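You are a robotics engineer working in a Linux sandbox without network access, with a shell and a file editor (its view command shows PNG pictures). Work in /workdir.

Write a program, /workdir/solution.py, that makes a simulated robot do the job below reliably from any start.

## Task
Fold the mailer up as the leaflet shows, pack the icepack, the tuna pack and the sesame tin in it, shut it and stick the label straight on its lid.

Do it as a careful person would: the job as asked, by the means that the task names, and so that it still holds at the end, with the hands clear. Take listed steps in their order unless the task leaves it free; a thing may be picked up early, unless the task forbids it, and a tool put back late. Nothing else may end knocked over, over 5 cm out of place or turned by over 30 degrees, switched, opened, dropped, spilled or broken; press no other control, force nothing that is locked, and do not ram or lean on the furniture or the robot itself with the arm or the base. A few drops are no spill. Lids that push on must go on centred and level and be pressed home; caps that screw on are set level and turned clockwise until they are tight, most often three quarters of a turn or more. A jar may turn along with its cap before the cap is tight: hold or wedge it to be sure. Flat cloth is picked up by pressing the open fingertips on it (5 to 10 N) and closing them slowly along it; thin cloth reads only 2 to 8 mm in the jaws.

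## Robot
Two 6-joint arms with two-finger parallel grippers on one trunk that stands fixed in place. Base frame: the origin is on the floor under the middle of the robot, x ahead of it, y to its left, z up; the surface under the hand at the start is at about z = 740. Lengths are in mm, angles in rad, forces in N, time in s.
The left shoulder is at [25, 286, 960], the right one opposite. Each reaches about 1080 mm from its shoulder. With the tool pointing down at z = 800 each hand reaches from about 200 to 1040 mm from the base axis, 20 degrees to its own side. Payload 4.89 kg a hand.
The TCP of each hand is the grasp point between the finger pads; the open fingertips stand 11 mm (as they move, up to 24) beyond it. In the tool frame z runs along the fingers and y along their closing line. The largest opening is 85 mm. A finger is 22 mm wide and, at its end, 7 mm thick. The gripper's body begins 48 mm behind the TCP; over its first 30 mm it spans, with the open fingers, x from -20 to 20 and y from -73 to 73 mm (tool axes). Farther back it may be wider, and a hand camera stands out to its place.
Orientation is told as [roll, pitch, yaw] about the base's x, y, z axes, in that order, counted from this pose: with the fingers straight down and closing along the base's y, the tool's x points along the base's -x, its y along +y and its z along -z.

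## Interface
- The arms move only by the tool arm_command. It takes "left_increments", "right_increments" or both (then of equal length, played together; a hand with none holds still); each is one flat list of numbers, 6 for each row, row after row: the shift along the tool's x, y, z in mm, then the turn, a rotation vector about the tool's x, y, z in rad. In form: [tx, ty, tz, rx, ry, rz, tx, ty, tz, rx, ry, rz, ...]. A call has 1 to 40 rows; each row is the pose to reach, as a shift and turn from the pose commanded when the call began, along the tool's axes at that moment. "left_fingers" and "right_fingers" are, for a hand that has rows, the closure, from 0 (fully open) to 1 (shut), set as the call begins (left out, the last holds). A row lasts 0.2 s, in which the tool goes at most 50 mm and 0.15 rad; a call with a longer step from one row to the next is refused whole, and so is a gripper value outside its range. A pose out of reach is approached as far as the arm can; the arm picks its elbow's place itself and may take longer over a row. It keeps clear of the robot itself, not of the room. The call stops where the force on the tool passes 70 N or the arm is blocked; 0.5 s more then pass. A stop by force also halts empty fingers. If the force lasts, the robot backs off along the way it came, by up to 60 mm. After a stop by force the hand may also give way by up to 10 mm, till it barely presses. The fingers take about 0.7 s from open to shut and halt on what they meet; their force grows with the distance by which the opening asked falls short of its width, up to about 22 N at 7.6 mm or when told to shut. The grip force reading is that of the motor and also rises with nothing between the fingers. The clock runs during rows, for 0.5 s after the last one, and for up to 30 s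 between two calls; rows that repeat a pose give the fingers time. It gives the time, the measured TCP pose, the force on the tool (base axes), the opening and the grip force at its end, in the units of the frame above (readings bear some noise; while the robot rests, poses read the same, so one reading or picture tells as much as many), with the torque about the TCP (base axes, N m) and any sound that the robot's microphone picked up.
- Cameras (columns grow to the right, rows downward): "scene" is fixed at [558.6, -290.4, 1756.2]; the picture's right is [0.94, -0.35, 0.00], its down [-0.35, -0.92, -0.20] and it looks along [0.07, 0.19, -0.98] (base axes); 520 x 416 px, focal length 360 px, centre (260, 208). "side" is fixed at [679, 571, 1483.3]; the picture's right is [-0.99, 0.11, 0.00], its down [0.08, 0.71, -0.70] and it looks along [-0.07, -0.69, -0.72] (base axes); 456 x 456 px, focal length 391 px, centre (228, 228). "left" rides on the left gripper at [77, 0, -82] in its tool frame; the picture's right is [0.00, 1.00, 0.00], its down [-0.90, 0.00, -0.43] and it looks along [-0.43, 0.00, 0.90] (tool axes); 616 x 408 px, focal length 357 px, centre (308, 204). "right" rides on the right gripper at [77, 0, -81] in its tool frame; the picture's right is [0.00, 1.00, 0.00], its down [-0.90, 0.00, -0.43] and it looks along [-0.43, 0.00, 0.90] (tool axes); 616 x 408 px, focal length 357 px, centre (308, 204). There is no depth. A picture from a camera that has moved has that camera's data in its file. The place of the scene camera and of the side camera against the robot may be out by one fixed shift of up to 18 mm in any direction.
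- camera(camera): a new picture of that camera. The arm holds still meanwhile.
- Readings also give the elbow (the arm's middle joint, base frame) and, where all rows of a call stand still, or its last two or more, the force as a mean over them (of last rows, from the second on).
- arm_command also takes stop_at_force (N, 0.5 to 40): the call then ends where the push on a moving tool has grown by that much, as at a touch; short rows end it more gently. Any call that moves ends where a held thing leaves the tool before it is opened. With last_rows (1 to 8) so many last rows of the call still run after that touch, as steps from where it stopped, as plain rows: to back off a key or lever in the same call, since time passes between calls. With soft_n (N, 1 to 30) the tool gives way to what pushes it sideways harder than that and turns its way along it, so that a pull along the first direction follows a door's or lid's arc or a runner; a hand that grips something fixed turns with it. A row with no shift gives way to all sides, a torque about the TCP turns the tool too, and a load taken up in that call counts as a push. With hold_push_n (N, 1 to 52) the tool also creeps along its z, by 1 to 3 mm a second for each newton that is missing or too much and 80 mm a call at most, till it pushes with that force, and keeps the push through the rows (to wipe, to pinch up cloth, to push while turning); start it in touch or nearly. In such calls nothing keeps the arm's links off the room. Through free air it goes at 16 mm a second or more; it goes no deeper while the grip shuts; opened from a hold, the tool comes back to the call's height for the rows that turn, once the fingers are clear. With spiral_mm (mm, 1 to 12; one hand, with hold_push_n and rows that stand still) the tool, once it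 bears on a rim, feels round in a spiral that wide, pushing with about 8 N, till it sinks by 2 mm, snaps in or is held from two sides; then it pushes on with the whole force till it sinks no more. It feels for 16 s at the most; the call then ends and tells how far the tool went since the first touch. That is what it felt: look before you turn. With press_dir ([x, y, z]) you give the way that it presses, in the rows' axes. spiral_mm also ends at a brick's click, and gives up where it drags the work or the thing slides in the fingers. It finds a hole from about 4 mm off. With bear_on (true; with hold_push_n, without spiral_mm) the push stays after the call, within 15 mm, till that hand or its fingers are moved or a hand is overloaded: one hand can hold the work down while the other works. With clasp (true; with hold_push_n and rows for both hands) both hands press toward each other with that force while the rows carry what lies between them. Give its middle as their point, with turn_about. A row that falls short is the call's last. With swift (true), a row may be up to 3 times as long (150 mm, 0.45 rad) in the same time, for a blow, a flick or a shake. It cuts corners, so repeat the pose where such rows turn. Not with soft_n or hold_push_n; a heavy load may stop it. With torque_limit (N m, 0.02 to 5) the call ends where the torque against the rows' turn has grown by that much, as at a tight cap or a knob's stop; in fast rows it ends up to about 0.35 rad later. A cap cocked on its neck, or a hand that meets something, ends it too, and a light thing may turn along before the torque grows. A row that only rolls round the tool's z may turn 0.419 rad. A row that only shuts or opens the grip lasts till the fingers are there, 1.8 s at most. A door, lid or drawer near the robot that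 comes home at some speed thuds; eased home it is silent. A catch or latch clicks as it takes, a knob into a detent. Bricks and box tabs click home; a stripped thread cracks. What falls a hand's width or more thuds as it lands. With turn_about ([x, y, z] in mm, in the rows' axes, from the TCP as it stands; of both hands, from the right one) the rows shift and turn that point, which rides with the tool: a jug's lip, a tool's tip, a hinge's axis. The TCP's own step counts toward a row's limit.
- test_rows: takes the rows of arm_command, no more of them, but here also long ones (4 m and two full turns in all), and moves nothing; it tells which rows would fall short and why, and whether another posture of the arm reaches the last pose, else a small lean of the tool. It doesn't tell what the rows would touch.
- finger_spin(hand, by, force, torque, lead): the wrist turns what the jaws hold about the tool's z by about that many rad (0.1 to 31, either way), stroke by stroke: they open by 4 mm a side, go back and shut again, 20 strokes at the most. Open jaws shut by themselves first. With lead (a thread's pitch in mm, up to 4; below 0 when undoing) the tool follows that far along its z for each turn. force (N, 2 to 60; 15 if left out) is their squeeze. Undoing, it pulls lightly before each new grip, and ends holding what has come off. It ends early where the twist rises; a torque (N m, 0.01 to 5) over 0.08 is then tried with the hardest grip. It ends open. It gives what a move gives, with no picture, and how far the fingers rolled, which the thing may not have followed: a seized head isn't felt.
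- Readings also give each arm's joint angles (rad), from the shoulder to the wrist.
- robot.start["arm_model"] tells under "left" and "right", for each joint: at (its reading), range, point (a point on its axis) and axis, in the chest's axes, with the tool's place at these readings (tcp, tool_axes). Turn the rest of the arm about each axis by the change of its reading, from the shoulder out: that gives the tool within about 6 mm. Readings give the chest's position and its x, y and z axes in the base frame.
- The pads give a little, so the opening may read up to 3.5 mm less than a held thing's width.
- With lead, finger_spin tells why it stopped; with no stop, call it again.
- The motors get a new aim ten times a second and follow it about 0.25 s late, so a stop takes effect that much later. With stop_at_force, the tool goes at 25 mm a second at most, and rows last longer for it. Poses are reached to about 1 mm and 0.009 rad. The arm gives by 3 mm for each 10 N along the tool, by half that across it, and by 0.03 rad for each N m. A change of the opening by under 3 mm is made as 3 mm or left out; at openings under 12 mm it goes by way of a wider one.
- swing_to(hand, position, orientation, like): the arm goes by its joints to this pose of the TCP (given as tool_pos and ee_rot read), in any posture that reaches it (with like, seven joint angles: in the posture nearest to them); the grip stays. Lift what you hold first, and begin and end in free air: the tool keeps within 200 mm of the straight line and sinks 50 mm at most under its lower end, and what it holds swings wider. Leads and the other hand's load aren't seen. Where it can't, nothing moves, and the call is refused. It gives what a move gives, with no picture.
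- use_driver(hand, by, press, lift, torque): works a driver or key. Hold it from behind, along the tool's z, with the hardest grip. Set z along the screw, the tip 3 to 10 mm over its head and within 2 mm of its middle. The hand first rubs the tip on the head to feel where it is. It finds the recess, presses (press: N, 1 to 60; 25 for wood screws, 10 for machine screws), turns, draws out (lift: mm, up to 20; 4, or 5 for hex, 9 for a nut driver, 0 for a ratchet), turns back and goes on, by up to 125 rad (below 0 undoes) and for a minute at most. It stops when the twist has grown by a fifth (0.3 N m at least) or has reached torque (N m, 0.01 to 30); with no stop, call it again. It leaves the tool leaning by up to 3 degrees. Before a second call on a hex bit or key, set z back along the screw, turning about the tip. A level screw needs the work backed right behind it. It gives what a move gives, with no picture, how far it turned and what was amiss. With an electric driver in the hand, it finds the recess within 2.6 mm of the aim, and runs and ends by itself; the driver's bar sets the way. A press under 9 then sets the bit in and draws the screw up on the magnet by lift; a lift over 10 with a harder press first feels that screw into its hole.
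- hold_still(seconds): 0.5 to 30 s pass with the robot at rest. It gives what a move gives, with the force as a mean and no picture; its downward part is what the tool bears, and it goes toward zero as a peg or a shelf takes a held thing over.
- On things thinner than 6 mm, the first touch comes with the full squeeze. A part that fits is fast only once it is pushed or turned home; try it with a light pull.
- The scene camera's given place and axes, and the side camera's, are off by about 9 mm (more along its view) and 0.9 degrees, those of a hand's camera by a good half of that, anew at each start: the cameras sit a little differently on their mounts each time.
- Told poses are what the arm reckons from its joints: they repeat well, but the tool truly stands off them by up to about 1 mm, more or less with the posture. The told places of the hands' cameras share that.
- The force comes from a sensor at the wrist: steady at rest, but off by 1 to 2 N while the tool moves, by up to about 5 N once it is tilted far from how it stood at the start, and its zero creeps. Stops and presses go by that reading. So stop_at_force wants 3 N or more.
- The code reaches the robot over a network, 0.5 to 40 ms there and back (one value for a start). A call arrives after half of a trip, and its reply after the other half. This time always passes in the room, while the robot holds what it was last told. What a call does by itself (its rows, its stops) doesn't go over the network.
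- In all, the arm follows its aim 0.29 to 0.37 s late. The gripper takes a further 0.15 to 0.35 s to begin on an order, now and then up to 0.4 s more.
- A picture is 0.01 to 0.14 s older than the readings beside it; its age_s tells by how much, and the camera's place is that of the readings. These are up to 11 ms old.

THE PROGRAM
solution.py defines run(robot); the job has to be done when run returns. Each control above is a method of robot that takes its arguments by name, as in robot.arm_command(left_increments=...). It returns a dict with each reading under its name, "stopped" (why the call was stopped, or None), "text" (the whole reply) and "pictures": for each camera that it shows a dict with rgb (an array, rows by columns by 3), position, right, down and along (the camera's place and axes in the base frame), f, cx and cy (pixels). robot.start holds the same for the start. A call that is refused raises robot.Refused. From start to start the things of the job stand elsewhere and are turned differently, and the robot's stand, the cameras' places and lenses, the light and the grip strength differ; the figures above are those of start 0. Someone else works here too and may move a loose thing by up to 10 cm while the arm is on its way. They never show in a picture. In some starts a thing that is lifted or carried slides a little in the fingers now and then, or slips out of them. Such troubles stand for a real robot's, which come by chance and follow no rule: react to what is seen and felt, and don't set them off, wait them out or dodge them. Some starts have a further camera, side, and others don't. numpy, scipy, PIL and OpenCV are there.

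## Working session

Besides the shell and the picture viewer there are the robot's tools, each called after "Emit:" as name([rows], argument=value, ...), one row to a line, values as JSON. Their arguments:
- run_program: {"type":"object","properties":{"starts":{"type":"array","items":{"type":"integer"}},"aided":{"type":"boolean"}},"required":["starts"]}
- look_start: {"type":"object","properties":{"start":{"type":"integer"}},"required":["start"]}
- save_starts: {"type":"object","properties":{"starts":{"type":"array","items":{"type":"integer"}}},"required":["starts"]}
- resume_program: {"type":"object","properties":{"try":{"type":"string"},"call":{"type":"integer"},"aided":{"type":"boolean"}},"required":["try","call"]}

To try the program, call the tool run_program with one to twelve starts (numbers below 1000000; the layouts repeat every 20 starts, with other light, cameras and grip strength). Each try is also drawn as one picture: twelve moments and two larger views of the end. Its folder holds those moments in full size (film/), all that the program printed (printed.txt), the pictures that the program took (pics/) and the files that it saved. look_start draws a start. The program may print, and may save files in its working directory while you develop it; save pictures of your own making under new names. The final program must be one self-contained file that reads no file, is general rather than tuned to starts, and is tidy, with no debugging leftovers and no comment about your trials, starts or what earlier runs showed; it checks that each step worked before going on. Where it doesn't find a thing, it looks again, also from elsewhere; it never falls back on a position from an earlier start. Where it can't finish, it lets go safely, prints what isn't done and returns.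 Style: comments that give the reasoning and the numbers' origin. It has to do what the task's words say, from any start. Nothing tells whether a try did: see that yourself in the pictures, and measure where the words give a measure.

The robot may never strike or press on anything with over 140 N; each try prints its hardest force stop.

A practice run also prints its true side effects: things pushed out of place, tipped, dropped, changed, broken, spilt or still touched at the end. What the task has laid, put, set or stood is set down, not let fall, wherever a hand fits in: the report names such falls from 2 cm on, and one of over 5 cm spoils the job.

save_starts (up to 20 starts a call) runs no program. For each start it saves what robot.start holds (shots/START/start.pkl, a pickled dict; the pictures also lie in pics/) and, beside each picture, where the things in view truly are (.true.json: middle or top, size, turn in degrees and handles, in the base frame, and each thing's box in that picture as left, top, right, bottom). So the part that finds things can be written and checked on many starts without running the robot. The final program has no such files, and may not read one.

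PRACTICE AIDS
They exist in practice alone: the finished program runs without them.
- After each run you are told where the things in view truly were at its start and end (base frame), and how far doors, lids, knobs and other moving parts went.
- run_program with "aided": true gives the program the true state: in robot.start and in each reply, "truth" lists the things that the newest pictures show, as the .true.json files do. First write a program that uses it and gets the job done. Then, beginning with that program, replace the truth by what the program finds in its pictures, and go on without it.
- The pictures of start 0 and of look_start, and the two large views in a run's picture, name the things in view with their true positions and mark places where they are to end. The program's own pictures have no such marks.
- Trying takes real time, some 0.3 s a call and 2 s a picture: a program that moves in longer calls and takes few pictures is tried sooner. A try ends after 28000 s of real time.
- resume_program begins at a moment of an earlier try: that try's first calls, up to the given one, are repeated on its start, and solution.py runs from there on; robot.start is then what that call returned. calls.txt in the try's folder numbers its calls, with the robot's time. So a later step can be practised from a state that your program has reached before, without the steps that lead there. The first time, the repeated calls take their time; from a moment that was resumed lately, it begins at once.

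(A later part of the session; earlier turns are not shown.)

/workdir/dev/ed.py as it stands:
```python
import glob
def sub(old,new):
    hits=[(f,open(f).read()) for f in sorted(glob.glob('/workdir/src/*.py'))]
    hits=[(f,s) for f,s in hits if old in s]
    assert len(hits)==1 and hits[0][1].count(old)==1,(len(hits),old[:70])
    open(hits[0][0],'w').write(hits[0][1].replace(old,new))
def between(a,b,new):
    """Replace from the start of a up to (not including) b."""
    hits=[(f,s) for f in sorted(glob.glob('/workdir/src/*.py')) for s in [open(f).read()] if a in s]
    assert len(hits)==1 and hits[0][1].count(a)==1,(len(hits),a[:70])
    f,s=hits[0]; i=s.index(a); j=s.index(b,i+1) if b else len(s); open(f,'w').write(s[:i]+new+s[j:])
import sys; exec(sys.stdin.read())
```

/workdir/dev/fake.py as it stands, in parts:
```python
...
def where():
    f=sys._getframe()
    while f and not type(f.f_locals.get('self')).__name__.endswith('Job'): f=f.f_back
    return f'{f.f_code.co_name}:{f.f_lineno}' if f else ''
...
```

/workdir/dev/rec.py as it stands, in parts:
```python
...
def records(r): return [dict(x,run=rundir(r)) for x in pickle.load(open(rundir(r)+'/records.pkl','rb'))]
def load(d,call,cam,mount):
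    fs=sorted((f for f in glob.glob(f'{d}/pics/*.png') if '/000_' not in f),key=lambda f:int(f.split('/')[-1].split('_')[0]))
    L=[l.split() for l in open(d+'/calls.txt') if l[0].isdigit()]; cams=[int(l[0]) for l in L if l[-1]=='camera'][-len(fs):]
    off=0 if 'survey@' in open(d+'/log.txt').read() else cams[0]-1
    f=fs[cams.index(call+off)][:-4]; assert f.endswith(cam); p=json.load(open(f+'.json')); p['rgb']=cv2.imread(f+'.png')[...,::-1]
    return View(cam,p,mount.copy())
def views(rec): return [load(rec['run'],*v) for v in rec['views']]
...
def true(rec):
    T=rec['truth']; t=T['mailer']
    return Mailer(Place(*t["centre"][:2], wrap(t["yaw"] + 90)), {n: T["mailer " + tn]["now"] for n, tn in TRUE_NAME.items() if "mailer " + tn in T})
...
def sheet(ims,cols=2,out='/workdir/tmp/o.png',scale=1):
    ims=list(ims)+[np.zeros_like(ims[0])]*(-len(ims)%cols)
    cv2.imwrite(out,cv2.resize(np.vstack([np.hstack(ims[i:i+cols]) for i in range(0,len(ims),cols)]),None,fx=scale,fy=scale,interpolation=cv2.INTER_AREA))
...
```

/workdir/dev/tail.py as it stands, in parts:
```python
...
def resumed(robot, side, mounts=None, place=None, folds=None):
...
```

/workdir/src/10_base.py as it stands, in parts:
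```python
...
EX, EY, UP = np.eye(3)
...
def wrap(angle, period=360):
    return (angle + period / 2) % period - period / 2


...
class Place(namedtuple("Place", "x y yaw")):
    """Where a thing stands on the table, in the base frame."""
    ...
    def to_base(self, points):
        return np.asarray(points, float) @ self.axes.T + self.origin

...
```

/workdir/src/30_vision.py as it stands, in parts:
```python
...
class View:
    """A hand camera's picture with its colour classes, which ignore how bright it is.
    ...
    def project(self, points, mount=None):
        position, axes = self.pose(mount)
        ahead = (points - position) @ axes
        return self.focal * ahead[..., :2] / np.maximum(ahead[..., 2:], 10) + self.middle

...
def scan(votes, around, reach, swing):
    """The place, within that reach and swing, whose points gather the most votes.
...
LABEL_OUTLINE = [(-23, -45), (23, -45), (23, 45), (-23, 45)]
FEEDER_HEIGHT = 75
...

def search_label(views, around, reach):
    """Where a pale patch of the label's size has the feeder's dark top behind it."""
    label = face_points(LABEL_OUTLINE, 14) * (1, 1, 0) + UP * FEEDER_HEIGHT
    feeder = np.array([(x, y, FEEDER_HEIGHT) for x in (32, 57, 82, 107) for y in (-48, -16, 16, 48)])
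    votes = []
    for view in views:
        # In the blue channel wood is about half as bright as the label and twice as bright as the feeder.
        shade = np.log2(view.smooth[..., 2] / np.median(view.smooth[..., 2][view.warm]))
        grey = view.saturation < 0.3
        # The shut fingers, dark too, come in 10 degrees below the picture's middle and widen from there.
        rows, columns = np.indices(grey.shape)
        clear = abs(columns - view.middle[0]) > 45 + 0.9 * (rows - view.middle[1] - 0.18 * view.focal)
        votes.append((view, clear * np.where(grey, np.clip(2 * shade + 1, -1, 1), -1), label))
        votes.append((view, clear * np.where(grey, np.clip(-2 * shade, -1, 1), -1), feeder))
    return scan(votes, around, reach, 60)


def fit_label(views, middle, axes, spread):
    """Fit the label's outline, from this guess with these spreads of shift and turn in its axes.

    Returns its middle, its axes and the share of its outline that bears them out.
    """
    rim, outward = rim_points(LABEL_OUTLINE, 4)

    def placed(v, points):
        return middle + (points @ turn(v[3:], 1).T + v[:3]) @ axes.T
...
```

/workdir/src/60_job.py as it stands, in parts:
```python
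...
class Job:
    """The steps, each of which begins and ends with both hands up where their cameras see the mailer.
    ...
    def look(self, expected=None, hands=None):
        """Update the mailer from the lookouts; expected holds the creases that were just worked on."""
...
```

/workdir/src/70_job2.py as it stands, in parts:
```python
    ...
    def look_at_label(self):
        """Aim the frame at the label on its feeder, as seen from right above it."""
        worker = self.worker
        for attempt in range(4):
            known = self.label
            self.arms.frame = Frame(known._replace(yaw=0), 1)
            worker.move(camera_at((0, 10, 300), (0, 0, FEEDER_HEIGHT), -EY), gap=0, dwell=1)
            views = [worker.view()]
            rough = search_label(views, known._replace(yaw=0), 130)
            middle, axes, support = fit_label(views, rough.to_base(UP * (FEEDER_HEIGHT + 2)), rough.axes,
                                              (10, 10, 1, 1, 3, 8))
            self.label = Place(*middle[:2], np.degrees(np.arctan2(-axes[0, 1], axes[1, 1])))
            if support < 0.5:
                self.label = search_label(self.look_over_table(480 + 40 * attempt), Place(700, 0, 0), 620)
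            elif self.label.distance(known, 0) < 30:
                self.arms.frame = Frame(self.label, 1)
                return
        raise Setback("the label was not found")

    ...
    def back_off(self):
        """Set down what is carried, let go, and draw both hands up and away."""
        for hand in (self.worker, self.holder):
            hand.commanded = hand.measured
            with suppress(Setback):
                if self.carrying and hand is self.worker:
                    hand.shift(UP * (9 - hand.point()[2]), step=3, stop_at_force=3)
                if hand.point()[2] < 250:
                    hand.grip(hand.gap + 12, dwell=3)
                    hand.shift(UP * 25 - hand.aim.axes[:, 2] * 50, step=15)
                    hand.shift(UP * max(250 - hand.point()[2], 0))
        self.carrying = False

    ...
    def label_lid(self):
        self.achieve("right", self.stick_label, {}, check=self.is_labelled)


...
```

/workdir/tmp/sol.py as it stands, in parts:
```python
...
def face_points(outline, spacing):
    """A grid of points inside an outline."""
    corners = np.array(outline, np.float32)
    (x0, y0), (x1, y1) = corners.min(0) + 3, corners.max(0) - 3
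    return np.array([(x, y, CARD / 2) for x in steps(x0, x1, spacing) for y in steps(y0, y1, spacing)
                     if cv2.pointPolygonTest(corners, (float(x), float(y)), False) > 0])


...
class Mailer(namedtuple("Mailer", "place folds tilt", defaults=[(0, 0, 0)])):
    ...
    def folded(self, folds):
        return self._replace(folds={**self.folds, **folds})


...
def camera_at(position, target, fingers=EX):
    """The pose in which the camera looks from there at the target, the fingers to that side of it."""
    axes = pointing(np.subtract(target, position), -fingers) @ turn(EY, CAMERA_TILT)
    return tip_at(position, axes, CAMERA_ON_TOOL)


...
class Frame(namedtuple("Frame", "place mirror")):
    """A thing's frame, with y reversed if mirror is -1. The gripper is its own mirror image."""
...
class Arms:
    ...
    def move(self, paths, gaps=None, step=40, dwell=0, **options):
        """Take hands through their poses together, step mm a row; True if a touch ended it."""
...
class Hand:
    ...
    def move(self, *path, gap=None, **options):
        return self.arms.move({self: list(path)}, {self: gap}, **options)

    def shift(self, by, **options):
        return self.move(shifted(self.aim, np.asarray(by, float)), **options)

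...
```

Emit:
resume_program(try="046_start43", call=197, aided=true)

```text
start 43: the program ran to its end; ended at 852 s after 222 calls; force stops 0; side effects: none; picture: runs/048_start43/film.png
truly, at the start (base frame, mm): mailer middle [530.0, -29.0, 741.0], turned -93.0 degrees; icepack middle [795.0, 201.0, 752.0], turned -140.0 degrees; mailer inside top [534.0, -29.0, 743.0], turned -93.0 degrees; tuna pack middle [689.0, 328.0, 752.0], turned -140.0 degrees; sesame tin middle [742.0, 265.0, 752.0], turned -140.0 degrees; label middle [595.0, -463.0, 815.0], turned -75.0 degrees; mailer right lid wing middle [695.0, -141.0, 741.0], turned to 0.0 degrees (shut 90.0, open 0.0); mailer right back ear middle [609.0, -141.0, 741.0], turned to 0.0 degrees (shut 90.0, open 0.0); mailer lid middle [701.0, -38.0, 741.0], turned to -0.0 degrees (shut 90.0, open 0.0); mailer tuck flap middle [782.0, -42.0, 741.0], turned to -0.0 degrees (shut 90.0, open 0.0); mailer back wall middle [616.0, -34.0, 741.0], turned to -0.0 degrees (shut 90.0, open 0.0); mailer right wall top middle [521.0, -191.0, 741.0], turned to -0.0 degrees (shut 90.0, open 0.0); mailer right outer wall middle [523.0, -153.0, 741.0], turned to -0.0 degrees (shut 90.0, open 0.0); mailer right inner wall middle [520.0, -228.0, 741.0], turned to -0.0 degrees (shut 90.0, open 0.0); label feeder middle [653.0, -447.0, 777.0], turned -75.0 degrees; mailer left inner wall middle [540.0, 170.0, 741.0], turned to -0.0 degrees (shut 90.0, open 0.0)
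truly, at the end (base frame, mm): mailer middle [507.0, -4.0, 741.0], turned -93.0 degrees; icepack middle [509.0, -1.0, 751.0], turned 87.0 degrees; mailer inside top [511.0, -5.0, 743.0], turned -93.0 degrees; tuna pack middle [509.0, -4.0, 767.0], turned 88.0 degrees; sesame tin middle [510.0, -5.0, 783.0], turned -142.0 degrees; label middle [595.0, -463.0, 815.0], turned -75.0 degrees; mailer right wall top middle [504.0, -90.0, 811.0], turned to 93.3 degrees (shut 90.0, open 0.0); mailer right front ear middle [474.0, -88.0, 775.0], turned to 89.5 degrees (shut 90.0, open 0.0); mailer right lid wing middle [506.0, -80.0, 784.0], turned to 94.0 degrees (shut 90.0, open 0.0); mailer right outer wall middle [503.0, -93.0, 777.0], turned to 89.6 degrees (shut 90.0, open 0.0); mailer right inner wall middle [504.0, -86.0, 777.0], turned to 86.1 degrees (shut 90.0, open 0.0); mailer right back ear middle [532.0, -91.0, 775.0], turned to 89.5 degrees (shut 90.0, open 0.0); mailer lid middle [508.0, -4.0, 809.0], turned to 91.5 degrees (shut 90.0, open 0.0); mailer front wall middle [456.0, -2.0, 776.0], turned to 89.3 degrees (shut 90.0, open 0.0); mailer tuck flap middle [459.0, -2.0, 776.0], turned to 88.1 degrees (shut 90.0, open 0.0); mailer left wall top middle [511.0, 81.0, 811.0], turned to 93.3 degrees (shut 90.0, open 0.0)
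truly, parts that move: mailer right lid wing turns from 90 (shut) to 0 (open) degrees: 0 at the start, -0.3 to 170.4 on the way, 94 at the end; mailer right back ear turns from 90 (shut) to 0 (open) degrees: 0 at the start, -49.6 to 157.4 on the way, 89.5 at the end; mailer lid turns from 90 (shut) to 0 (open) degrees: -0 at the start, -69.2 to 91.5 on the way, 91.5 at the end; mailer tuck flap turns from 90 (shut) to 0 (open) degrees: -0 at the start, -0 to 121.1 on the way, 88.1 at the end; mailer back wall turns from 90 (shut) to 0 (open) degrees: -0 at the start, -0 to 154.6 on the way, 91.1 at the end; mailer right wall top turns from 90 (shut) to 0 (open) degrees: -0 at the start, -0 to 98.2 on the way, 93.3 at the end; mailer right outer wall turns from 90 (shut) to 0 (open) degrees: -0 at the start, -0.1 to 90.3 on the way, 89.6 at the end; mailer right inner wall turns from 90 (shut) to 0 (open) degrees: -0 at the start, -0 to 108.8 on the way, 86.1 at the end
  !! SETBACK the right hand fell short of its pose
  !! SETBACK the right hand fell short of its pose
  !! SETBACK the right hand fell short of its pose
Stopped the right hand fell short of its pose
```

```bash
cd /workdir && dev/last 200 | grep -v 'moved:' | sed -n '/== fold_tuck/,$p'
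```

```text
== fold_tuck_flap left call 98 t 608.9
   99 pinch_front_wall:946 t612 |r [-54 70 108] F[0 1 0] g58.4
  check_unmoved@100 support=156 moved 0.2 
   101 pinch_front_wall:948 t614 |r [-52 45 48] F[0 1 0] g58.4
   102 pinch_front_wall:949 t617 |r [-52 45 48] F[0 1 0] g2.7
   103 fold_tuck_flap:1321 t620 |l [156 -92 223] F[1 0 2] g44.7
   104 fold_tuck_flap:1322 t622 |l [128 -42 182] F[1 1 3] g44.7
   105 fold_tuck_flap:1323 t624 |l [128 -42 182] F[1 1 3] g2.7
   106 fold_tuck_flap:1325 t629 |l [102 -43 143] F[3 0 7] g2.7 lid=-55 tuck=121
   107 fold_tuck_flap:1326 t631 |l [90 -43 183] F[2 1 2] g2.7 lid=-36 tuck=67
   108 fold_tuck_flap:1327 t633 |l [90 -43 183] F[1 1 2] g30.0 tuck=62
   109 fold_tuck_flap:1328 t634 |l [64 -92 225] F[2 1 2] g30.0
   110 release_front_wall:961 t636 |r [-52 45 48] F[0 1 0] g30.0
   111 release_front_wall:962 t637 |r [-52 80 107] F[0 0 0] g30.0
   112 stand_by:839 t642 |l [-56 -150 280] F[1 1 0] g0.0 |r [-56 150 279] F[0 1 -1] g0.0
  look@113 seen=True misfit=0.0050 0.2s [508.5  -3.9  -2.4] err[ 0.5  0.1 -0.4] 
== fold_wing left call 114 t 641.6
   115 pinch_front_wall:946 t645 |r [-54 70 108] F[1 1 0] g57.5
  check_unmoved@116 support=143 moved 0.6 
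   117 pinch_front_wall:948 t647 |r [-52 45 48] F[0 1 0] g57.5
   118 pinch_front_wall:949 t650 |r [-52 44 48] F[0 1 0] g2.7 lid=-34
   119 fold_wing:1349 t652 |l [40 -215 209] F[1 1 2] g45.1
   120 fold_wing:1351 t654 |l [95 -164 138] F[2 1 3] g45.1
   121 fold_wing:1352 t656 |l [80 -111 114] F[2 1 3] g45.1
   122 fold_wing:1353 t658 |l [80 -111 115] F[1 1 4] g3.1
   123 fold_wing:1355 t666 |l [57 -62 132] F[-3 3 5] g3.1 lw=119
   124 fold_wing:1356 t668 |l [56 -93 133] F[-1 2 7] g2.7 lw=63
   125 fold_wing:1357 t671 |l [55 -93 133] F[0 1 1] g30.0 lw=61
   126 fold_wing:1358 t672 |l [29 -118 184] F[1 0 0] g30.0
   127 fold_wing:1359 t675 |l [82 -159 118] F[2 1 4] g54.8
   128 fold_wing:1360 t678 |l [75 -50 124] F[2 0 3] g55.2 lid=-31 lw=127
   129 fold_wing:1362 t679 |l [77 -42 122] F[1 0 3] g43.3 lid=-33 lw=140
   130 fold_wing:1362 t681 |l [79 -39 121] F[1 0 3] g31.3 lid=-36 lw=149
   131 fold_wing:1362 t683 |l [79 -37 121] F[1 1 4] g20.4 lw=157
   132 fold_wing:1364 t685 |l [77 -35 118] F[2 1 4] g12.4 lid=-34 lw=168
   133 fold_wing:1365 t686 |l [76 -41 123] F[1 2 4] g35.7 lid=-36 lw=143
   134 fold_wing:1366 t688 |l [70 -154 126] F[2 2 3] g55.6 lw=93
   135 fold_wing:1367 t691 |l [20 -230 170] F[1 2 2] g55.6
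   136 release_front_wall:961 t693 |r [-51 45 48] F[0 1 0] g30.0
   137 release_front_wall:962 t694 |r [-51 80 107] F[0 1 -1] g30.0
   138 stand_by:839 t698 |l [-56 -151 280] F[0 1 1] g0.0 |r [-56 150 280] F[0 1 -1] g0.0
  look@139 seen=True misfit=0.0034 0.2s [508.1  -4.3  -2.4] err[ 0.1  0.7 -0.4] 
== fold_wing right call 140 t 697.5
   141 pinch_front_wall:946 t701 |l [-55 70 108] F[0 0 2] g58.0
  check_unmoved@142 support=134 moved 0.2 
   143 pinch_front_wall:948 t703 |l [-52 44 48] F[0 -1 2] g58.0
   144 pinch_front_wall:949 t706 |l [-52 44 48] F[0 0 2] g2.7 lid=-34
   145 fold_wing:1349 t708 |r [40 -215 210] F[0 -1 0] g44.3
   146 fold_wing:1351 t710 |r [99 -164 136] F[0 0 -1] g44.3
   147 fold_wing:1352 t711 |r [82 -111 113] F[0 -1 -1] g44.3
   148 fold_wing:1353 t713 |r [82 -111 113] F[-1 0 0] g2.7
   149 fold_wing:1355 t721 |r [59 -62 131] F[0 1 2] g2.7 rw=120
   150 fold_wing:1356 t724 |r [58 -93 131] F[-1 1 4] g2.7 rw=64
   151 fold_wing:1357 t726 |r [58 -93 132] F[0 -1 -1] g30.0 rw=61
   152 fold_wing:1358 t727 |r [34 -118 184] F[0 0 0] g30.0
   153 fold_wing:1359 t730 |r [85 -158 116] F[0 -1 -1] g54.8
   154 fold_wing:1360 t733 |r [77 -49 123] F[0 -2 -1] g55.2 lid=-30 rw=132
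   155 fold_wing:1362 t735 |r [79 -43 122] F[-1 -2 0] g43.3 lid=-34 rw=143
   156 fold_wing:1362 t737 |r [81 -39 121] F[-1 -1 -1] g31.3 lid=-37 rw=152
   157 fold_wing:1362 t738 |r [81 -37 121] F[-1 -2 0] g20.4 rw=158
   158 fold_wing:1364 t740 |r [79 -34 118] F[0 -2 -1] g10.7 rw=170
   159 fold_wing:1365 t741 |r [79 -41 122] F[-1 -1 -2] g35.7 rw=145
   160 fold_wing:1366 t744 |r [73 -154 126] F[-1 -1 -1] g55.6 rw=94
   161 fold_wing:1367 t746 |r [20 -231 170] F[0 -1 0] g55.6 lid=-34
   162 release_front_wall:961 t748 |l [-52 44 48] F[0 0 1] g30.0
   163 release_front_wall:962 t749 |l [-52 80 108] F[0 -1 1] g30.0
   164 stand_by:839 t752 |l [-56 151 280] F[1 -1 1] g0.0 |r [-56 -151 280] F[0 -1 -1] g0.0
  look@165 seen=True misfit=0.0067 0.2s [507.5  -4.3  -2.3] err[ 0.5  0.7 -0.3] 
== shut_lid right call 166 t 752.4
   167 hold_side_wall:1374 t756 |l [-6 112 117] F[0 -1 1] g64.5
  check_unmoved@168 support=132 moved 0.5 
   169 hold_side_wall:1376 t758 |l [-6 91 74] F[0 0 2] g64.5
   170 hold_side_wall:1377 t759 |l [-6 91 67] F[0 0 1] g64.5
   171 hold_side_wall:1378 t761 |l [-4 90 63] F[-3 -2 30] g67.6
   172 shut_lid:1407 t765 |r [117 -30 120] F[-1 -1 -1] g0.0
   173 shut_lid:1409 t769 |r [-10 -29 103] F[2 -1 1] g0.0 lid=67
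   174 shut_lid:1410 t772 |r [57 -29 157] F[0 -1 0] g0.0 lid=33
   175 shut_lid:1411 t775 |r [-33 1 184] F[0 0 0] g85.3
   176 shut_lid:1412 t777 |r [-48 0 129] F[1 0 0] g85.3 lid=41
   177 shut_lid:1414 t778 |r [-38 0 129] F[0 0 0] g72.5
   178 shut_lid:1414 t780 |r [-29 0 127] F[0 1 0] g62.4
   179 shut_lid:1417 t782 |r [-24 0 117] F[-1 -1 1] g56.5 lid=44 tuck=81
   180 shut_lid:1417 t784 |r [-17 0 113] F[-1 -2 1] g50.0 tuck=101
   181 shut_lid:1417 t785 |r [-11 0 112] F[-2 -1 2] g42.0 tuck=115
   182 shut_lid:1418 t788 |r [-22 0 91] F[-2 0 2] g41.6 lid=62 tuck=111
   183 shut_lid:1421 t790 |r [-34 1 96] F[2 0 1] g60.9 lid=59 tuck=108
   184 shut_lid:1421 t792 |r [-50 1 93] F[2 1 2] g85.3
   185 shut_lid:1422 t794 |r [-61 0 62] F[-1 -1 2] g85.3 lid=89 tuck=90
   186 shut_lid:1425 t795 |r [-61 0 60] F[1 0 2] g85.3
   187 shut_lid:1425 t797 |r [-61 1 59] F[0 -1 3] g85.7 lid=92 tuck=88
   188 shut_lid:1425 t798 |r [-60 0 58] F[1 0 7] g85.7
   189 shut_lid:1426 t801 |r [-62 0 115] F[0 -1 0] g85.3
   190 lift_holder:940 t803 |l [-6 91 78] F[0 -1 0] g63.6 STOP stopped in row 5 (left hand): the held thing left the tool; the comman
   191 lift_holder:940 t804 |l [-5 91 93] F[0 -1 1] g63.6
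   192 stand_by:839 t808 |l [-56 151 279] F[0 -1 1] g0.0 |r [-56 -151 279] F[0 -1 0] g0.0
  look@193 seen=True misfit=0.0008 0.2s [508.   -4.2  -2.4] err[ 1.  -0.2  0.6] tuck=83(88)
== stick_label right call 194 t 807.7
   195 look_at_label:1437 t811 |r [0 -19 172] F[0 -1 -1] g0.0
  label@196 [ 609.5 -435.4  817. ] shift[  2.3 -11.8   0. ] yaw -74.3 support 0.30 ([595.0, -463.0, 815.0], 15.0, 0)
   197 look_over_table:846 t815 |l [533 420 418] F[-1 -1 0] g0.0 |r [531 -100 420] F[-1 -1 0] g0.0
   200 look_over_table:846 t817 |l [531 181 419] F[0 0 0] g0.0 |r [531 -340 419] F[-1 0 0] g0.0
   203 look_at_label:1437 t823 |r [0 -19 173] F[0 0 -1] g0.0
  label@204 [ 609.8 -435.7  817. ] shift[ 2.1 -8.8  0. ] yaw -74.4 support 0.30 ([595.0, -463.0, 815.0], 15.0, 0)
   205 look_over_table:846 t826 |l [572 421 419] F[0 0 0] g0.0 |r [571 -100 419] F[0 0 -1] g0.0
   208 look_over_table:846 t828 |l [572 180 419] F[0 0 0] g0.0 |r [571 -340 419] F[0 0 0] g0.0
   211 look_at_label:1437 t834 |r [0 -20 173] F[0 -1 0] g0.0
  label@212 [ 609.9 -435.6  817. ] shift[ 2.1 -8.6  0. ] yaw -74.4 support 0.30 ([595.0, -463.0, 815.0], 15.0, 0)
   213 look_over_table:846 t838 |l [612 421 418] F[-1 -1 0] g0.0 |r [611 -100 419] F[0 0 0] g0.0
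   216 look_over_table:846 t840 |l [611 181 419] F[-1 0 0] g0.0 |r [611 -339 419] F[0 0 0] g0.0
   219 look_at_label:1437 t846 |r [-4 -39 180] F[0 -1 0] g0.0
  !! SETBACK the right hand fell short of its pose
   220 back_off:1530 t848 |r [-3 -38 180] F[0 -1 0] g12.0
   221 back_off:1531 t849 |r [-3 -38 180] F[0 -1 0] g12.0
  !! SETBACK the right hand fell short of its pose
   222 stand_by:839 t852 |l [-55 150 279] F[1 0 2] g0.0 |r [-58 -131 209] F[-1 0 0] g0.0
  !! SETBACK the right hand fell short of its pose
Stopped the right hand fell short of its pose
```

View /workdir/runs/048_start43/film.png

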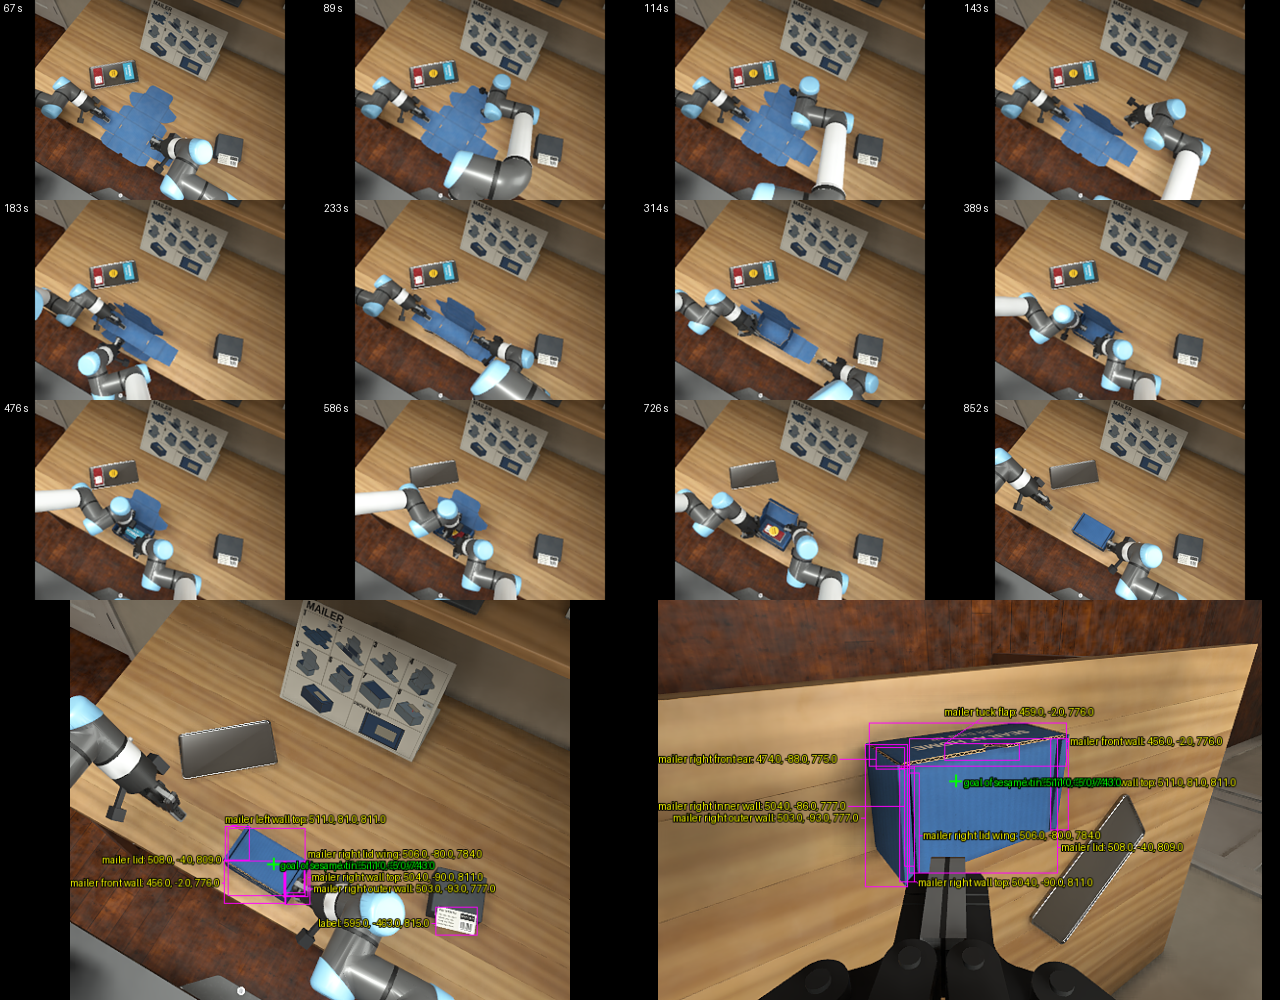

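```bash
cd /workdir && python3 dev/rec.py <<'EOF'
R=[r for r in records('048') if r['kind']=='label']
ims=[]
for r in R[:2]:
    v=views(r)[0]; im=np.uint8(v.rgb[...,::-1]).copy()
    c=r['middle']+np.array([(x,y,0) for x,y in LABEL_OUTLINE])@r['axes'].T
    cv2.polylines(im,[np.int32(v.project(c)*16)],True,(0,255,255),1,cv2.LINE_AA,4); ims.append(im)
    shade = np.log2(v.smooth[..., 2] / np.median(v.smooth[..., 2][v.warm])); grey=v.saturation<0.3
    a=np.where(grey, np.clip(2 * shade + 1, -1, 1), -1); b=np.where(grey, np.clip(-2 * shade, -1, 1), -1)
    ims.append(np.uint8(np.dstack([a,b,0*a-1])*127+128))
sheet(ims)
EOF
ls runs/048_start43; tail -5 runs/048_start43/calls.txt
```

```text
calls.txt
film
film.png
log.txt
pics
printed.txt
records.pkl
solution.py
415 840.0 s camera
416 846.2 s arm_command
417 848.1 s arm_command
418 849.1 s arm_command
419 852.4 s arm_commandTraceback (most recent call last):
  File "/workdir/dev/rec.py", line 38, in <module>
    exec(sys.stdin.read())
    ~~~~^^^^^^^^^^^^^^^^^^
  File "<string>", line 4, in <module>
  File "/workdir/dev/rec.py", line 18, in views
    def views(rec): return [load(rec['run'],*v) for v in rec['views']]
                            ~~~~^^^^^^^^^^^^^^^
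  File "/workdir/dev/rec.py", line 16, in load
    f=fs[cams.index(call+off)][:-4]; assert f.endswith(cam); p=json.load(open(f+'.json')); p['rgb']=cv2.imread(f+'.png')[...,::-1]
         ~~~~~~~~~~^^^^^^^^^^
ValueError: 392 is not in list
```

View /workdir/tmp/o.png

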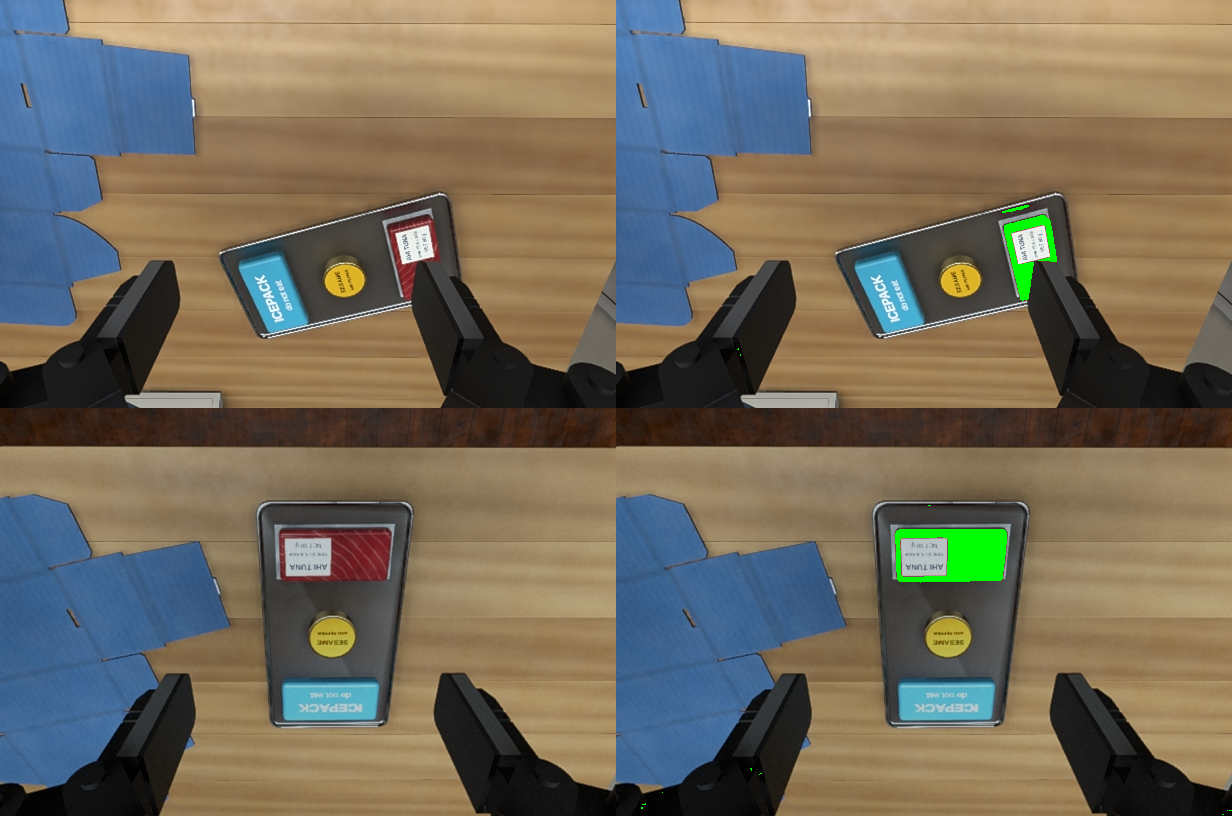

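```bash
cd /workdir && python3 - <<'EOF'
s=open('dev/rec.py').read()
s=s.replace("""    off=0 if 'survey@' in open(d+'/log.txt').read() else cams[0]-1
""","""    mine={v[0] for x in pickle.load(open(d+'/records.pkl','rb')) for v in x['views']}; allc=[int(l[0]) for l in L if l[-1]=='camera']
    off=max(o for o in range(0,int(L[-1][0])) if all(c+o in allc for c in mine)) if 'survey@' not in open(d+'/log.txt').read() else 0
""")
open('dev/rec.py','w').write(s)
EOF
ls runs/048_start43/pics | grep png | tail -22 | tr '\n' ' '; python3 dev/rec.py <<'EOF'
R=[r for r in records('048') if r['kind']=='label']
ims=[]
for r in R[:2]:
    v=views(r)[0]; im=np.uint8(v.rgb[...,::-1]).copy()
    c=r['middle']+np.array([(x,y,0) for x,y in LABEL_OUTLINE])@r['axes'].T
    cv2.polylines(im,[np.int32(v.project(c)*16)],True,(0,255,255),1,cv2.LINE_AA,4); ims.append(im)
    shade = np.log2(v.smooth[..., 2] / np.median(v.smooth[..., 2][v.warm])); grey=v.saturation<0.3
    a=np.where(grey, np.clip(2 * shade + 1, -1, 1), -1); b=np.where(grey, np.clip(-2 * shade, -1, 1), -1)
    ims.append(np.uint8(np.dstack([a,b,0*a-1])*127+128))
sheet(ims)
EOF
```

```text
386_right.png 388_right.png 412_right.png 413_left.png 415_right.png 442_right.png 443_left.png 445_right.png 447_left.png 448_right.png 450_left.png 451_right.png 453_right.png 455_left.png 456_right.png 458_left.png 459_right.png 461_right.png 463_left.png 464_right.png 466_left.png 467_right.png 
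```

View /workdir/tmp/o.png

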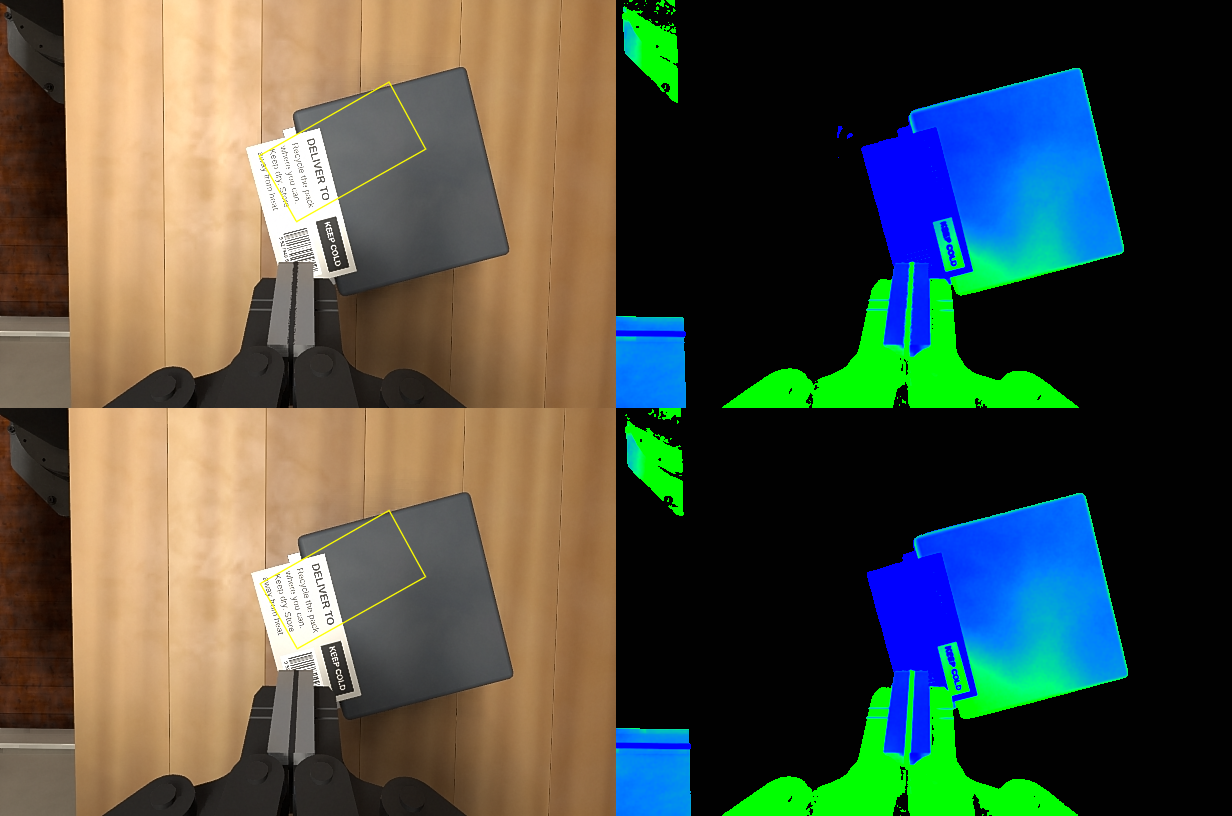

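```bash
cd /workdir && cat > dev/x2.py <<'EOF'
def DEV_RUN(robot):
    j = Job(robot); w = j.worker
    print(robot.start["right_joint angles"])
    j.arms.frame = Frame(Place(610, -436, 0), 1)
    try: w.move(camera_at((0, 10, 300), (0, 0, FEEDER_HEIGHT), -EY), gap=0, dwell=1)
    except Setback: pass
    print(j.arms.readings["text"][:1500])
    try: w.shift(UP * 50)
    except Setback: pass
    print(j.arms.readings["text"][:1500])
EOF
dev/build truth dev/x2.py; grep -n "look_at_label" runs/048_start43/log.txt | head; python3 - <<'EOF'
import pickle
s=pickle.load(open('/workdir/shots/3/start.pkl','rb'))
print(s['arm_model']['right'])
EOF
```

```text
loads
210:   195 look_at_label:1437 t811 |r [0 -19 172] F[0 -1 -1] g0.0
214:   203 look_at_label:1437 t823 |r [0 -19 173] F[0 0 -1] g0.0
218:   211 look_at_label:1437 t834 |r [0 -20 173] F[0 -1 0] g0.0
222:   219 look_at_label:1437 t846 |r [-4 -39 180] F[0 -1 0] g0.0
{'at': [0.08029, 0.24731, 0.0, 1.66295, 1.91183, 1.57167, 0.08133], 'range': [[-2.96706, 2.96706], [-1.65806, 1.95477], [0.0, 0.0], [0.03491, 2.86234], [-1.15192, 4.76475], [-2.96706, 2.96706], [-3.05433, 3.05433]], 'point': [[60.0, -420.0, 0.0], [48.9, -282.4, 0.0], [48.9, -282.4, 0.0], [163.2, -404.7, 412.1], [531.6, -375.0, 281.6], [521.4, -248.4, 281.6], [621.2, -240.5, 181.7]], 'axis': [[0.0, 0.0, 1.0], [-0.0803, 0.9968, 0.0], [0.0, 0.0, 0.0], [-0.0803, 0.9968, 0.0], [0.0803, -0.9968, 0.0], [-0.9968, -0.0803, -0.0015], [0.0016, -0.0007, -1.0]], 'slides': [False, False, False, False, False, False, False], 'tcp': [621.5, -240.6, 39.7], 'tool_axes': [[-1.0, 0.001, -0.0016], [0.001, 1.0, -0.0007], [0.0016, -0.0007, -1.0]]}
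```

Emit:
resume_program(try="048_start43", call=415, aided=true)

```text
start 43: the program ran to its end; ended at 845 s after 2 calls; force stops 0; side effects: none; picture: runs/049_start43/film.png
truly, at the start (base frame, mm): mailer middle [530.0, -29.0, 741.0], turned -93.0 degrees; icepack middle [795.0, 201.0, 752.0], turned -140.0 degrees; mailer inside top [534.0, -29.0, 743.0], turned -93.0 degrees; tuna pack middle [689.0, 328.0, 752.0], turned -140.0 degrees; sesame tin middle [742.0, 265.0, 752.0], turned -140.0 degrees; label middle [595.0, -463.0, 815.0], turned -75.0 degrees; mailer right lid wing middle [695.0, -141.0, 741.0], turned to 0.0 degrees (shut 90.0, open 0.0); mailer right back ear middle [609.0, -141.0, 741.0], turned to 0.0 degrees (shut 90.0, open 0.0); mailer lid middle [701.0, -38.0, 741.0], turned to -0.0 degrees (shut 90.0, open 0.0); mailer tuck flap middle [782.0, -42.0, 741.0], turned to -0.0 degrees (shut 90.0, open 0.0); mailer back wall middle [616.0, -34.0, 741.0], turned to -0.0 degrees (shut 90.0, open 0.0); mailer right wall top middle [521.0, -191.0, 741.0], turned to -0.0 degrees (shut 90.0, open 0.0); mailer right outer wall middle [523.0, -153.0, 741.0], turned to -0.0 degrees (shut 90.0, open 0.0); mailer right inner wall middle [520.0, -228.0, 741.0], turned to -0.0 degrees (shut 90.0, open 0.0); label feeder middle [653.0, -447.0, 777.0], turned -75.0 degrees; mailer left inner wall middle [540.0, 170.0, 741.0], turned to -0.0 degrees (shut 90.0, open 0.0)
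truly, at the end (base frame, mm): mailer middle [507.0, -4.0, 741.0], turned -93.0 degrees; icepack middle [509.0, -1.0, 751.0], turned 87.0 degrees; mailer inside top [511.0, -5.0, 743.0], turned -93.0 degrees; tuna pack middle [509.0, -4.0, 767.0], turned 88.0 degrees; sesame tin middle [510.0, -5.0, 783.0], turned -142.0 degrees; label middle [595.0, -463.0, 815.0], turned -75.0 degrees; label feeder middle [653.0, -447.0, 777.0], turned -75.0 degrees; mailer left wall top middle [511.0, 81.0, 811.0], turned to 93.3 degrees (shut 90.0, open 0.0); mailer right wall top middle [504.0, -90.0, 811.0], turned to 93.3 degrees (shut 90.0, open 0.0); mailer left lid wing middle [513.0, 71.0, 784.0], turned to 92.7 degrees (shut 90.0, open 0.0); mailer left outer wall middle [511.0, 84.0, 777.0], turned to 89.6 degrees (shut 90.0, open 0.0); mailer lid middle [508.0, -4.0, 809.0], turned to 91.5 degrees (shut 90.0, open 0.0); mailer left inner wall middle [511.0, 77.0, 777.0], turned to 86.1 degrees (shut 90.0, open 0.0); mailer right outer wall middle [503.0, -93.0, 777.0], turned to 89.6 degrees (shut 90.0, open 0.0); mailer right inner wall middle [504.0, -86.0, 777.0], turned to 86.1 degrees (shut 90.0, open 0.0); mailer right lid wing middle [506.0, -80.0, 784.0], turned to 94.0 degrees (shut 90.0, open 0.0)
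truly, parts that move: mailer right lid wing turns from 90 (shut) to 0 (open) degrees: 0 at the start, -0.3 to 170.4 on the way, 94 at the end; mailer right back ear turns from 90 (shut) to 0 (open) degrees: 0 at the start, 0 to 0 on the way, 0 at the end; mailer lid turns from 90 (shut) to 0 (open) degrees: -0 at the start, -69.2 to 91.5 on the way, 91.5 at the end; mailer tuck flap turns from 90 (shut) to 0 (open) degrees: -0 at the start, -0 to 121.1 on the way, 88.1 at the end; mailer back wall turns from 90 (shut) to 0 (open) degrees: -0 at the start, -0 to 91.1 on the way, 91.1 at the end; mailer right wall top turns from 90 (shut) to 0 (open) degrees: -0 at the start, -0 to 93.5 on the way, 93.3 at the end; mailer right outer wall turns from 90 (shut) to 0 (open) degrees: -0 at the start, -0 to 89.6 on the way, 89.6 at the end; mailer right inner wall turns from 90 (shut) to 0 (open) degrees: -0 at the start, -0 to 86.1 on the way, 86.1 at the end
chest axes: [[1.0, 0.0, 0.0], [0.0, 1.0, 0.0], [0.0, 0.0, 1.0]]
```

```bash
cd /workdir && dev/last 400 | grep -v '^$' | head -50
```

```text
[-0.089, 0.281, 0.0, 1.103, 1.161, 1.59, -0.087]
   1 DEV_RUN:1711 t844 |r [-1 -19 172] F[0 0 0] g0.0 lid=92 lo=90 lt=93 li=86 lw=93 ro=90 rt=93 ri=86 rw=94
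clock: 843.5
left_tool_pos: [617.0, 180.5, 1182.8]
left_ee_rot: [-0.002, 0.227, -0.003]
left_contact_force: [-0.7, 0.0, 0.2]
left_moment: [0.0, -0.1, 0.02]
left_finger_gap: 0.0
left_gripper_force: 32.0
left_joint angles: [0.168, 0.394, 0.0, 0.949, 1.121, 1.532, 0.159]
left_elbow: [220.1, 385.9, 1351.9]
right_tool_pos: [609.4, -464.9, 934.4]
right_ee_rot: [-0.002, 0.403, -1.569]
right_contact_force: [-0.1, -0.5, 0.0]
right_moment: [0.06, -0.02, 0.03]
right_finger_gap: 0.0
right_gripper_force: 30.0
right_joint angles: [-0.487, 0.267, 0.0, 1.819, 1.887, 1.218, 1.045]
right_elbow: [162.2, -465.9, 1369.9]
right joints allow a turn about the tool's z of: [1.92, -4.014]
chest position: [-0.0, 0.1, 959.9]
chest axes: [[1.0, 0.0, 0.0], [0.0, 1.0, 0.0], [0.0, 0.0, 1.0]]
   2 DEV_RUN:1714 t845 |r [-1 -19 222] F[0 -1 0] g0.0
clock: 844.6
left_tool_pos: [617.0, 180.5, 1182.7]
left_ee_rot: [-0.002, 0.227, -0.003]
left_contact_force: [-0.4, -0.5, 0.1]
left_moment: [0.06, -0.04, 0.01]
left_finger_gap: 0.0
left_gripper_force: 31.0
left_joint angles: [0.168, 0.394, 0.0, 0.949, 1.121, 1.532, 0.159]
left_elbow: [220.1, 385.9, 1351.9]
right_tool_pos: [609.5, -464.8, 984.2]
right_ee_rot: [0.0, 0.401, -1.567]
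right_contact_force: [-0.2, -0.7, -0.4]
right_moment: [0.11, -0.02, 0.02]
right_finger_gap: 0.0
right_gripper_force: 30.4
right_joint angles: [-0.487, 0.215, 0.0, 1.745, 1.761, 1.218, 1.045]
right_elbow: [143.0, -456.1, 1375.1]
right joints allow a turn about the tool's z of: [1.92, -4.014]
chest position: [-0.0, 0.1, 959.9]
chest axes: [[1.0, 0.0, 0.0], [0.0, 1.0, 0.0], [0.0, 0.0, 1.0]]
```

```bash
cd /workdir && python3 dev/ed.py <<'EOF'
between('def search_label(','def fit_label(','''def search_label(views, around, reach):
    """Where a white patch of the label's size has the feeder's grey top behind it and wood in front."""
    label = face_points(LABEL_OUTLINE, 14) * (1, 1, 0) + UP * FEEDER_HEIGHT
    feeder = np.array([(x, y, FEEDER_HEIGHT) for x in (32, 57, 82, 107) for y in (-48, -16, 16, 48)])
    beside = np.array([(x, y, FEEDER_HEIGHT) for x in (-45, 20, 80, 145) for y in (-90, -30, 30, 90)
                       if abs(y) > 60 or abs(x - 50) > 90])
    votes = []
    for view in views:
        # In the blue channel the label is over twice as bright as wood, and the feeder at most as bright.
        white = np.clip(2 * np.log2(view.smooth[..., 2] / np.median(view.smooth[..., 2][view.warm])) - 1, -1, 1)
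        grey = view.saturation < 0.3
        # The shut fingers, grey too, come in 10 degrees below the picture's middle and widen from there.
        rows, columns = np.indices(grey.shape)
        clear = abs(columns - view.middle[0]) > 45 + 0.9 * (rows - view.middle[1] - 0.18 * view.focal)
        votes += [(view, clear * np.where(grey, white, -1), label), (view, clear * np.where(grey, -white, -1), feeder),
                  (view, clear * np.where(view.warm, 0.5, -0.5), beside)]
    return scan(votes, around, reach, 60)


''')
sub('worker.move(camera_at((0, 10, 300), (0, 0, FEEDER_HEIGHT), -EY), gap=0, dwell=1)','worker.move(camera_at((0, -5, 310), (0, -35, FEEDER_HEIGHT), -EY), gap=0, dwell=1)')
sub('''            hand.commanded = hand.measured
            with suppress(Setback):
                if self.carrying''','''            with suppress(Setback):
                hand.move(hand.pose)
                if self.carrying''')
EOF
python3 dev/rec.py <<'EOF'
def err(p,t): return np.r_[np.subtract(p[:2],t['centre'][:2]),wrap(p.yaw-t['yaw']-90)]
for r in [r for r in records('048') if r['kind']=='label']:
    v=views(r); p=search_label(v,Place(*r['middle'][:2],0),130); t=r['truth']['label']
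    m,a,n=fit_label(v,p.to_base(UP*77),p.axes,(10,10,1,1,3,8)); print(err(p,t),m,np.degrees(np.arctan2(-a[0,1],a[1,1])).round(1),round(n,2))
for run in ('043','046'):
  for r in [r for r in records(run) if r['kind']=='survey']:
    t0=time.time(); print('survey',err(search_label(views(r),Place(700,0,0),620),r['truth']['label']),time.time()-t0)
for k in range(20):
    vs=[]
    for c in ('left','right'):
        f=glob.glob(f'shots/{k}/pics/*{c}.png')[0]
        p=json.load(open(f[:-4]+'.json')); p['rgb']=cv2.imread(f)[...,::-1]; vs.append(View(c,p,np.zeros(6)))
    T={t['name']:t for f in glob.glob(f'shots/{k}/pics/*.true.json') for t in json.load(open(f))['things']}
    p=search_label(vs,Place(700,0,0),620); m,a,n=fit_label(vs[1:],p.to_base(UP*77),p.axes,(10,10,1,1,3,8))
    print(k,err(p,T['label']),(m-T['label']['centre']),wrap(np.degrees(np.arctan2(-a[0,1],a[1,1]))-T['label']['yaw']-90).round(1),round(n,2))
EOF
```

```text
[ 0.  0. -3.] [ 594.3 -462.6  817.2] 15.3 0.82
[-2.3 -1.9 -3. ] [ 594.6 -462.9  817.2] 15.4 0.62
[-2.3 -1.9 -3. ] [ 594.7 -462.7  817.2] 15.4 0.62
survey [-2.3 -2.   3. ] 3.262970209121704
survey [-2.3 -2.   3. ] 3.308671236038208
0 [ -8.3  -8.1 -65. ] [-21.7  -1.6   1.9] -64.1 0.08
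1 [4.5 4.8 0. ] [2.4 1.2 1.3] 0.7 0.98
2 [-1.2  9.5 11. ] [-1.4  5.9  2. ] 4.8 0.12
3 [ -2.3 -13.9  21. ] [-5.9 -7.2  2.2] 1.7 0.36
4 [ 3.1 11.4 -4. ] [1.1 4.2 2.1] 0.9 1.0
5 [-4.7  6.5 -1. ] [-4.3  3.3  2.3] -0.2 0.88
6 [  0.3 -11.8  32. ] [-1.  -4.8  1.9] 24.0 0.23
7 [-8.7  6.7  0. ] [-3.7  6.5  1.6] 0.7 0.98
8 [-1.8  9.  -5. ] [-7.1  5.9  2. ] -0.3 0.71
9 [ -7.5  17.7 -49. ] [-19.7  14.6   1.9] -55.5 0.11
10 [-2.4 -7.7  2. ] [-3.1 -2.7  2.5] 0.7 0.76
11 [ 12.6 -65.   37. ] [ 19.8 -69.3   2.1] 36.8 0.15
12 [ 11.5 -28.7  43. ] [ 18.6 -38.9   2.1] 57.5 0.09
13 [ -5.9 116.5 -93. ] [ -5.2 114.6   2. ] -90.2 0.11
14 [-5.9 20.5  4. ] [3.  2.7 1.7] 0.6 0.68
15 [6.5 2.3 0. ] [4.4 5.2 2.1] 0.1 0.85
16 [-14.3  18.2   5. ] [-2.5  3.5  3. ] 0.7 1.0
17 [166.4 524.  -44. ] [142.6 513.2   1.7] -41.7 0.36
18 [-14.3   3.9  56. ] [-15.1   4.9   2. ] 56.3 0.02
19 [  6.5 -19.5  28. ] [  1.8 -12.4   1.8] 34.1 0.12
```

```bash
cd /workdir && cat > dev/x1.py <<'EOF'
def DEV_RUN(robot):
    j = resumed(robot, "right", mounts={"left": [2.2,-6.7,-6.9,0,0,0.4], "right": [3.2,-3.3,3.9,0,0,-0.5]})
    held = ["front", "back"] + [f"{s} {p}" for s in ("left", "right") for p in ("front ear", "back ear", "outer", "top", "inner")]
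    j.mailer = j.mailer.folded({**dict.fromkeys(held, 90), "tuck": 88, "left wing": 93, "right wing": 93}); j.latched.update(held); j.look()
    try:
        j.label_lid()
    except Setback as e: print("Stopped", e)
EOF
dev/build truth dev/x1.py; sed -n '388,394p' runs/048_start43/calls.txt
```

```text
loads
388 804.2 s arm_command
389 807.7 s arm_command
390 807.7 s camera
391 807.8 s camera
392 811.4 s arm_command
393 811.5 s camera
394 815.1 s arm_command
```

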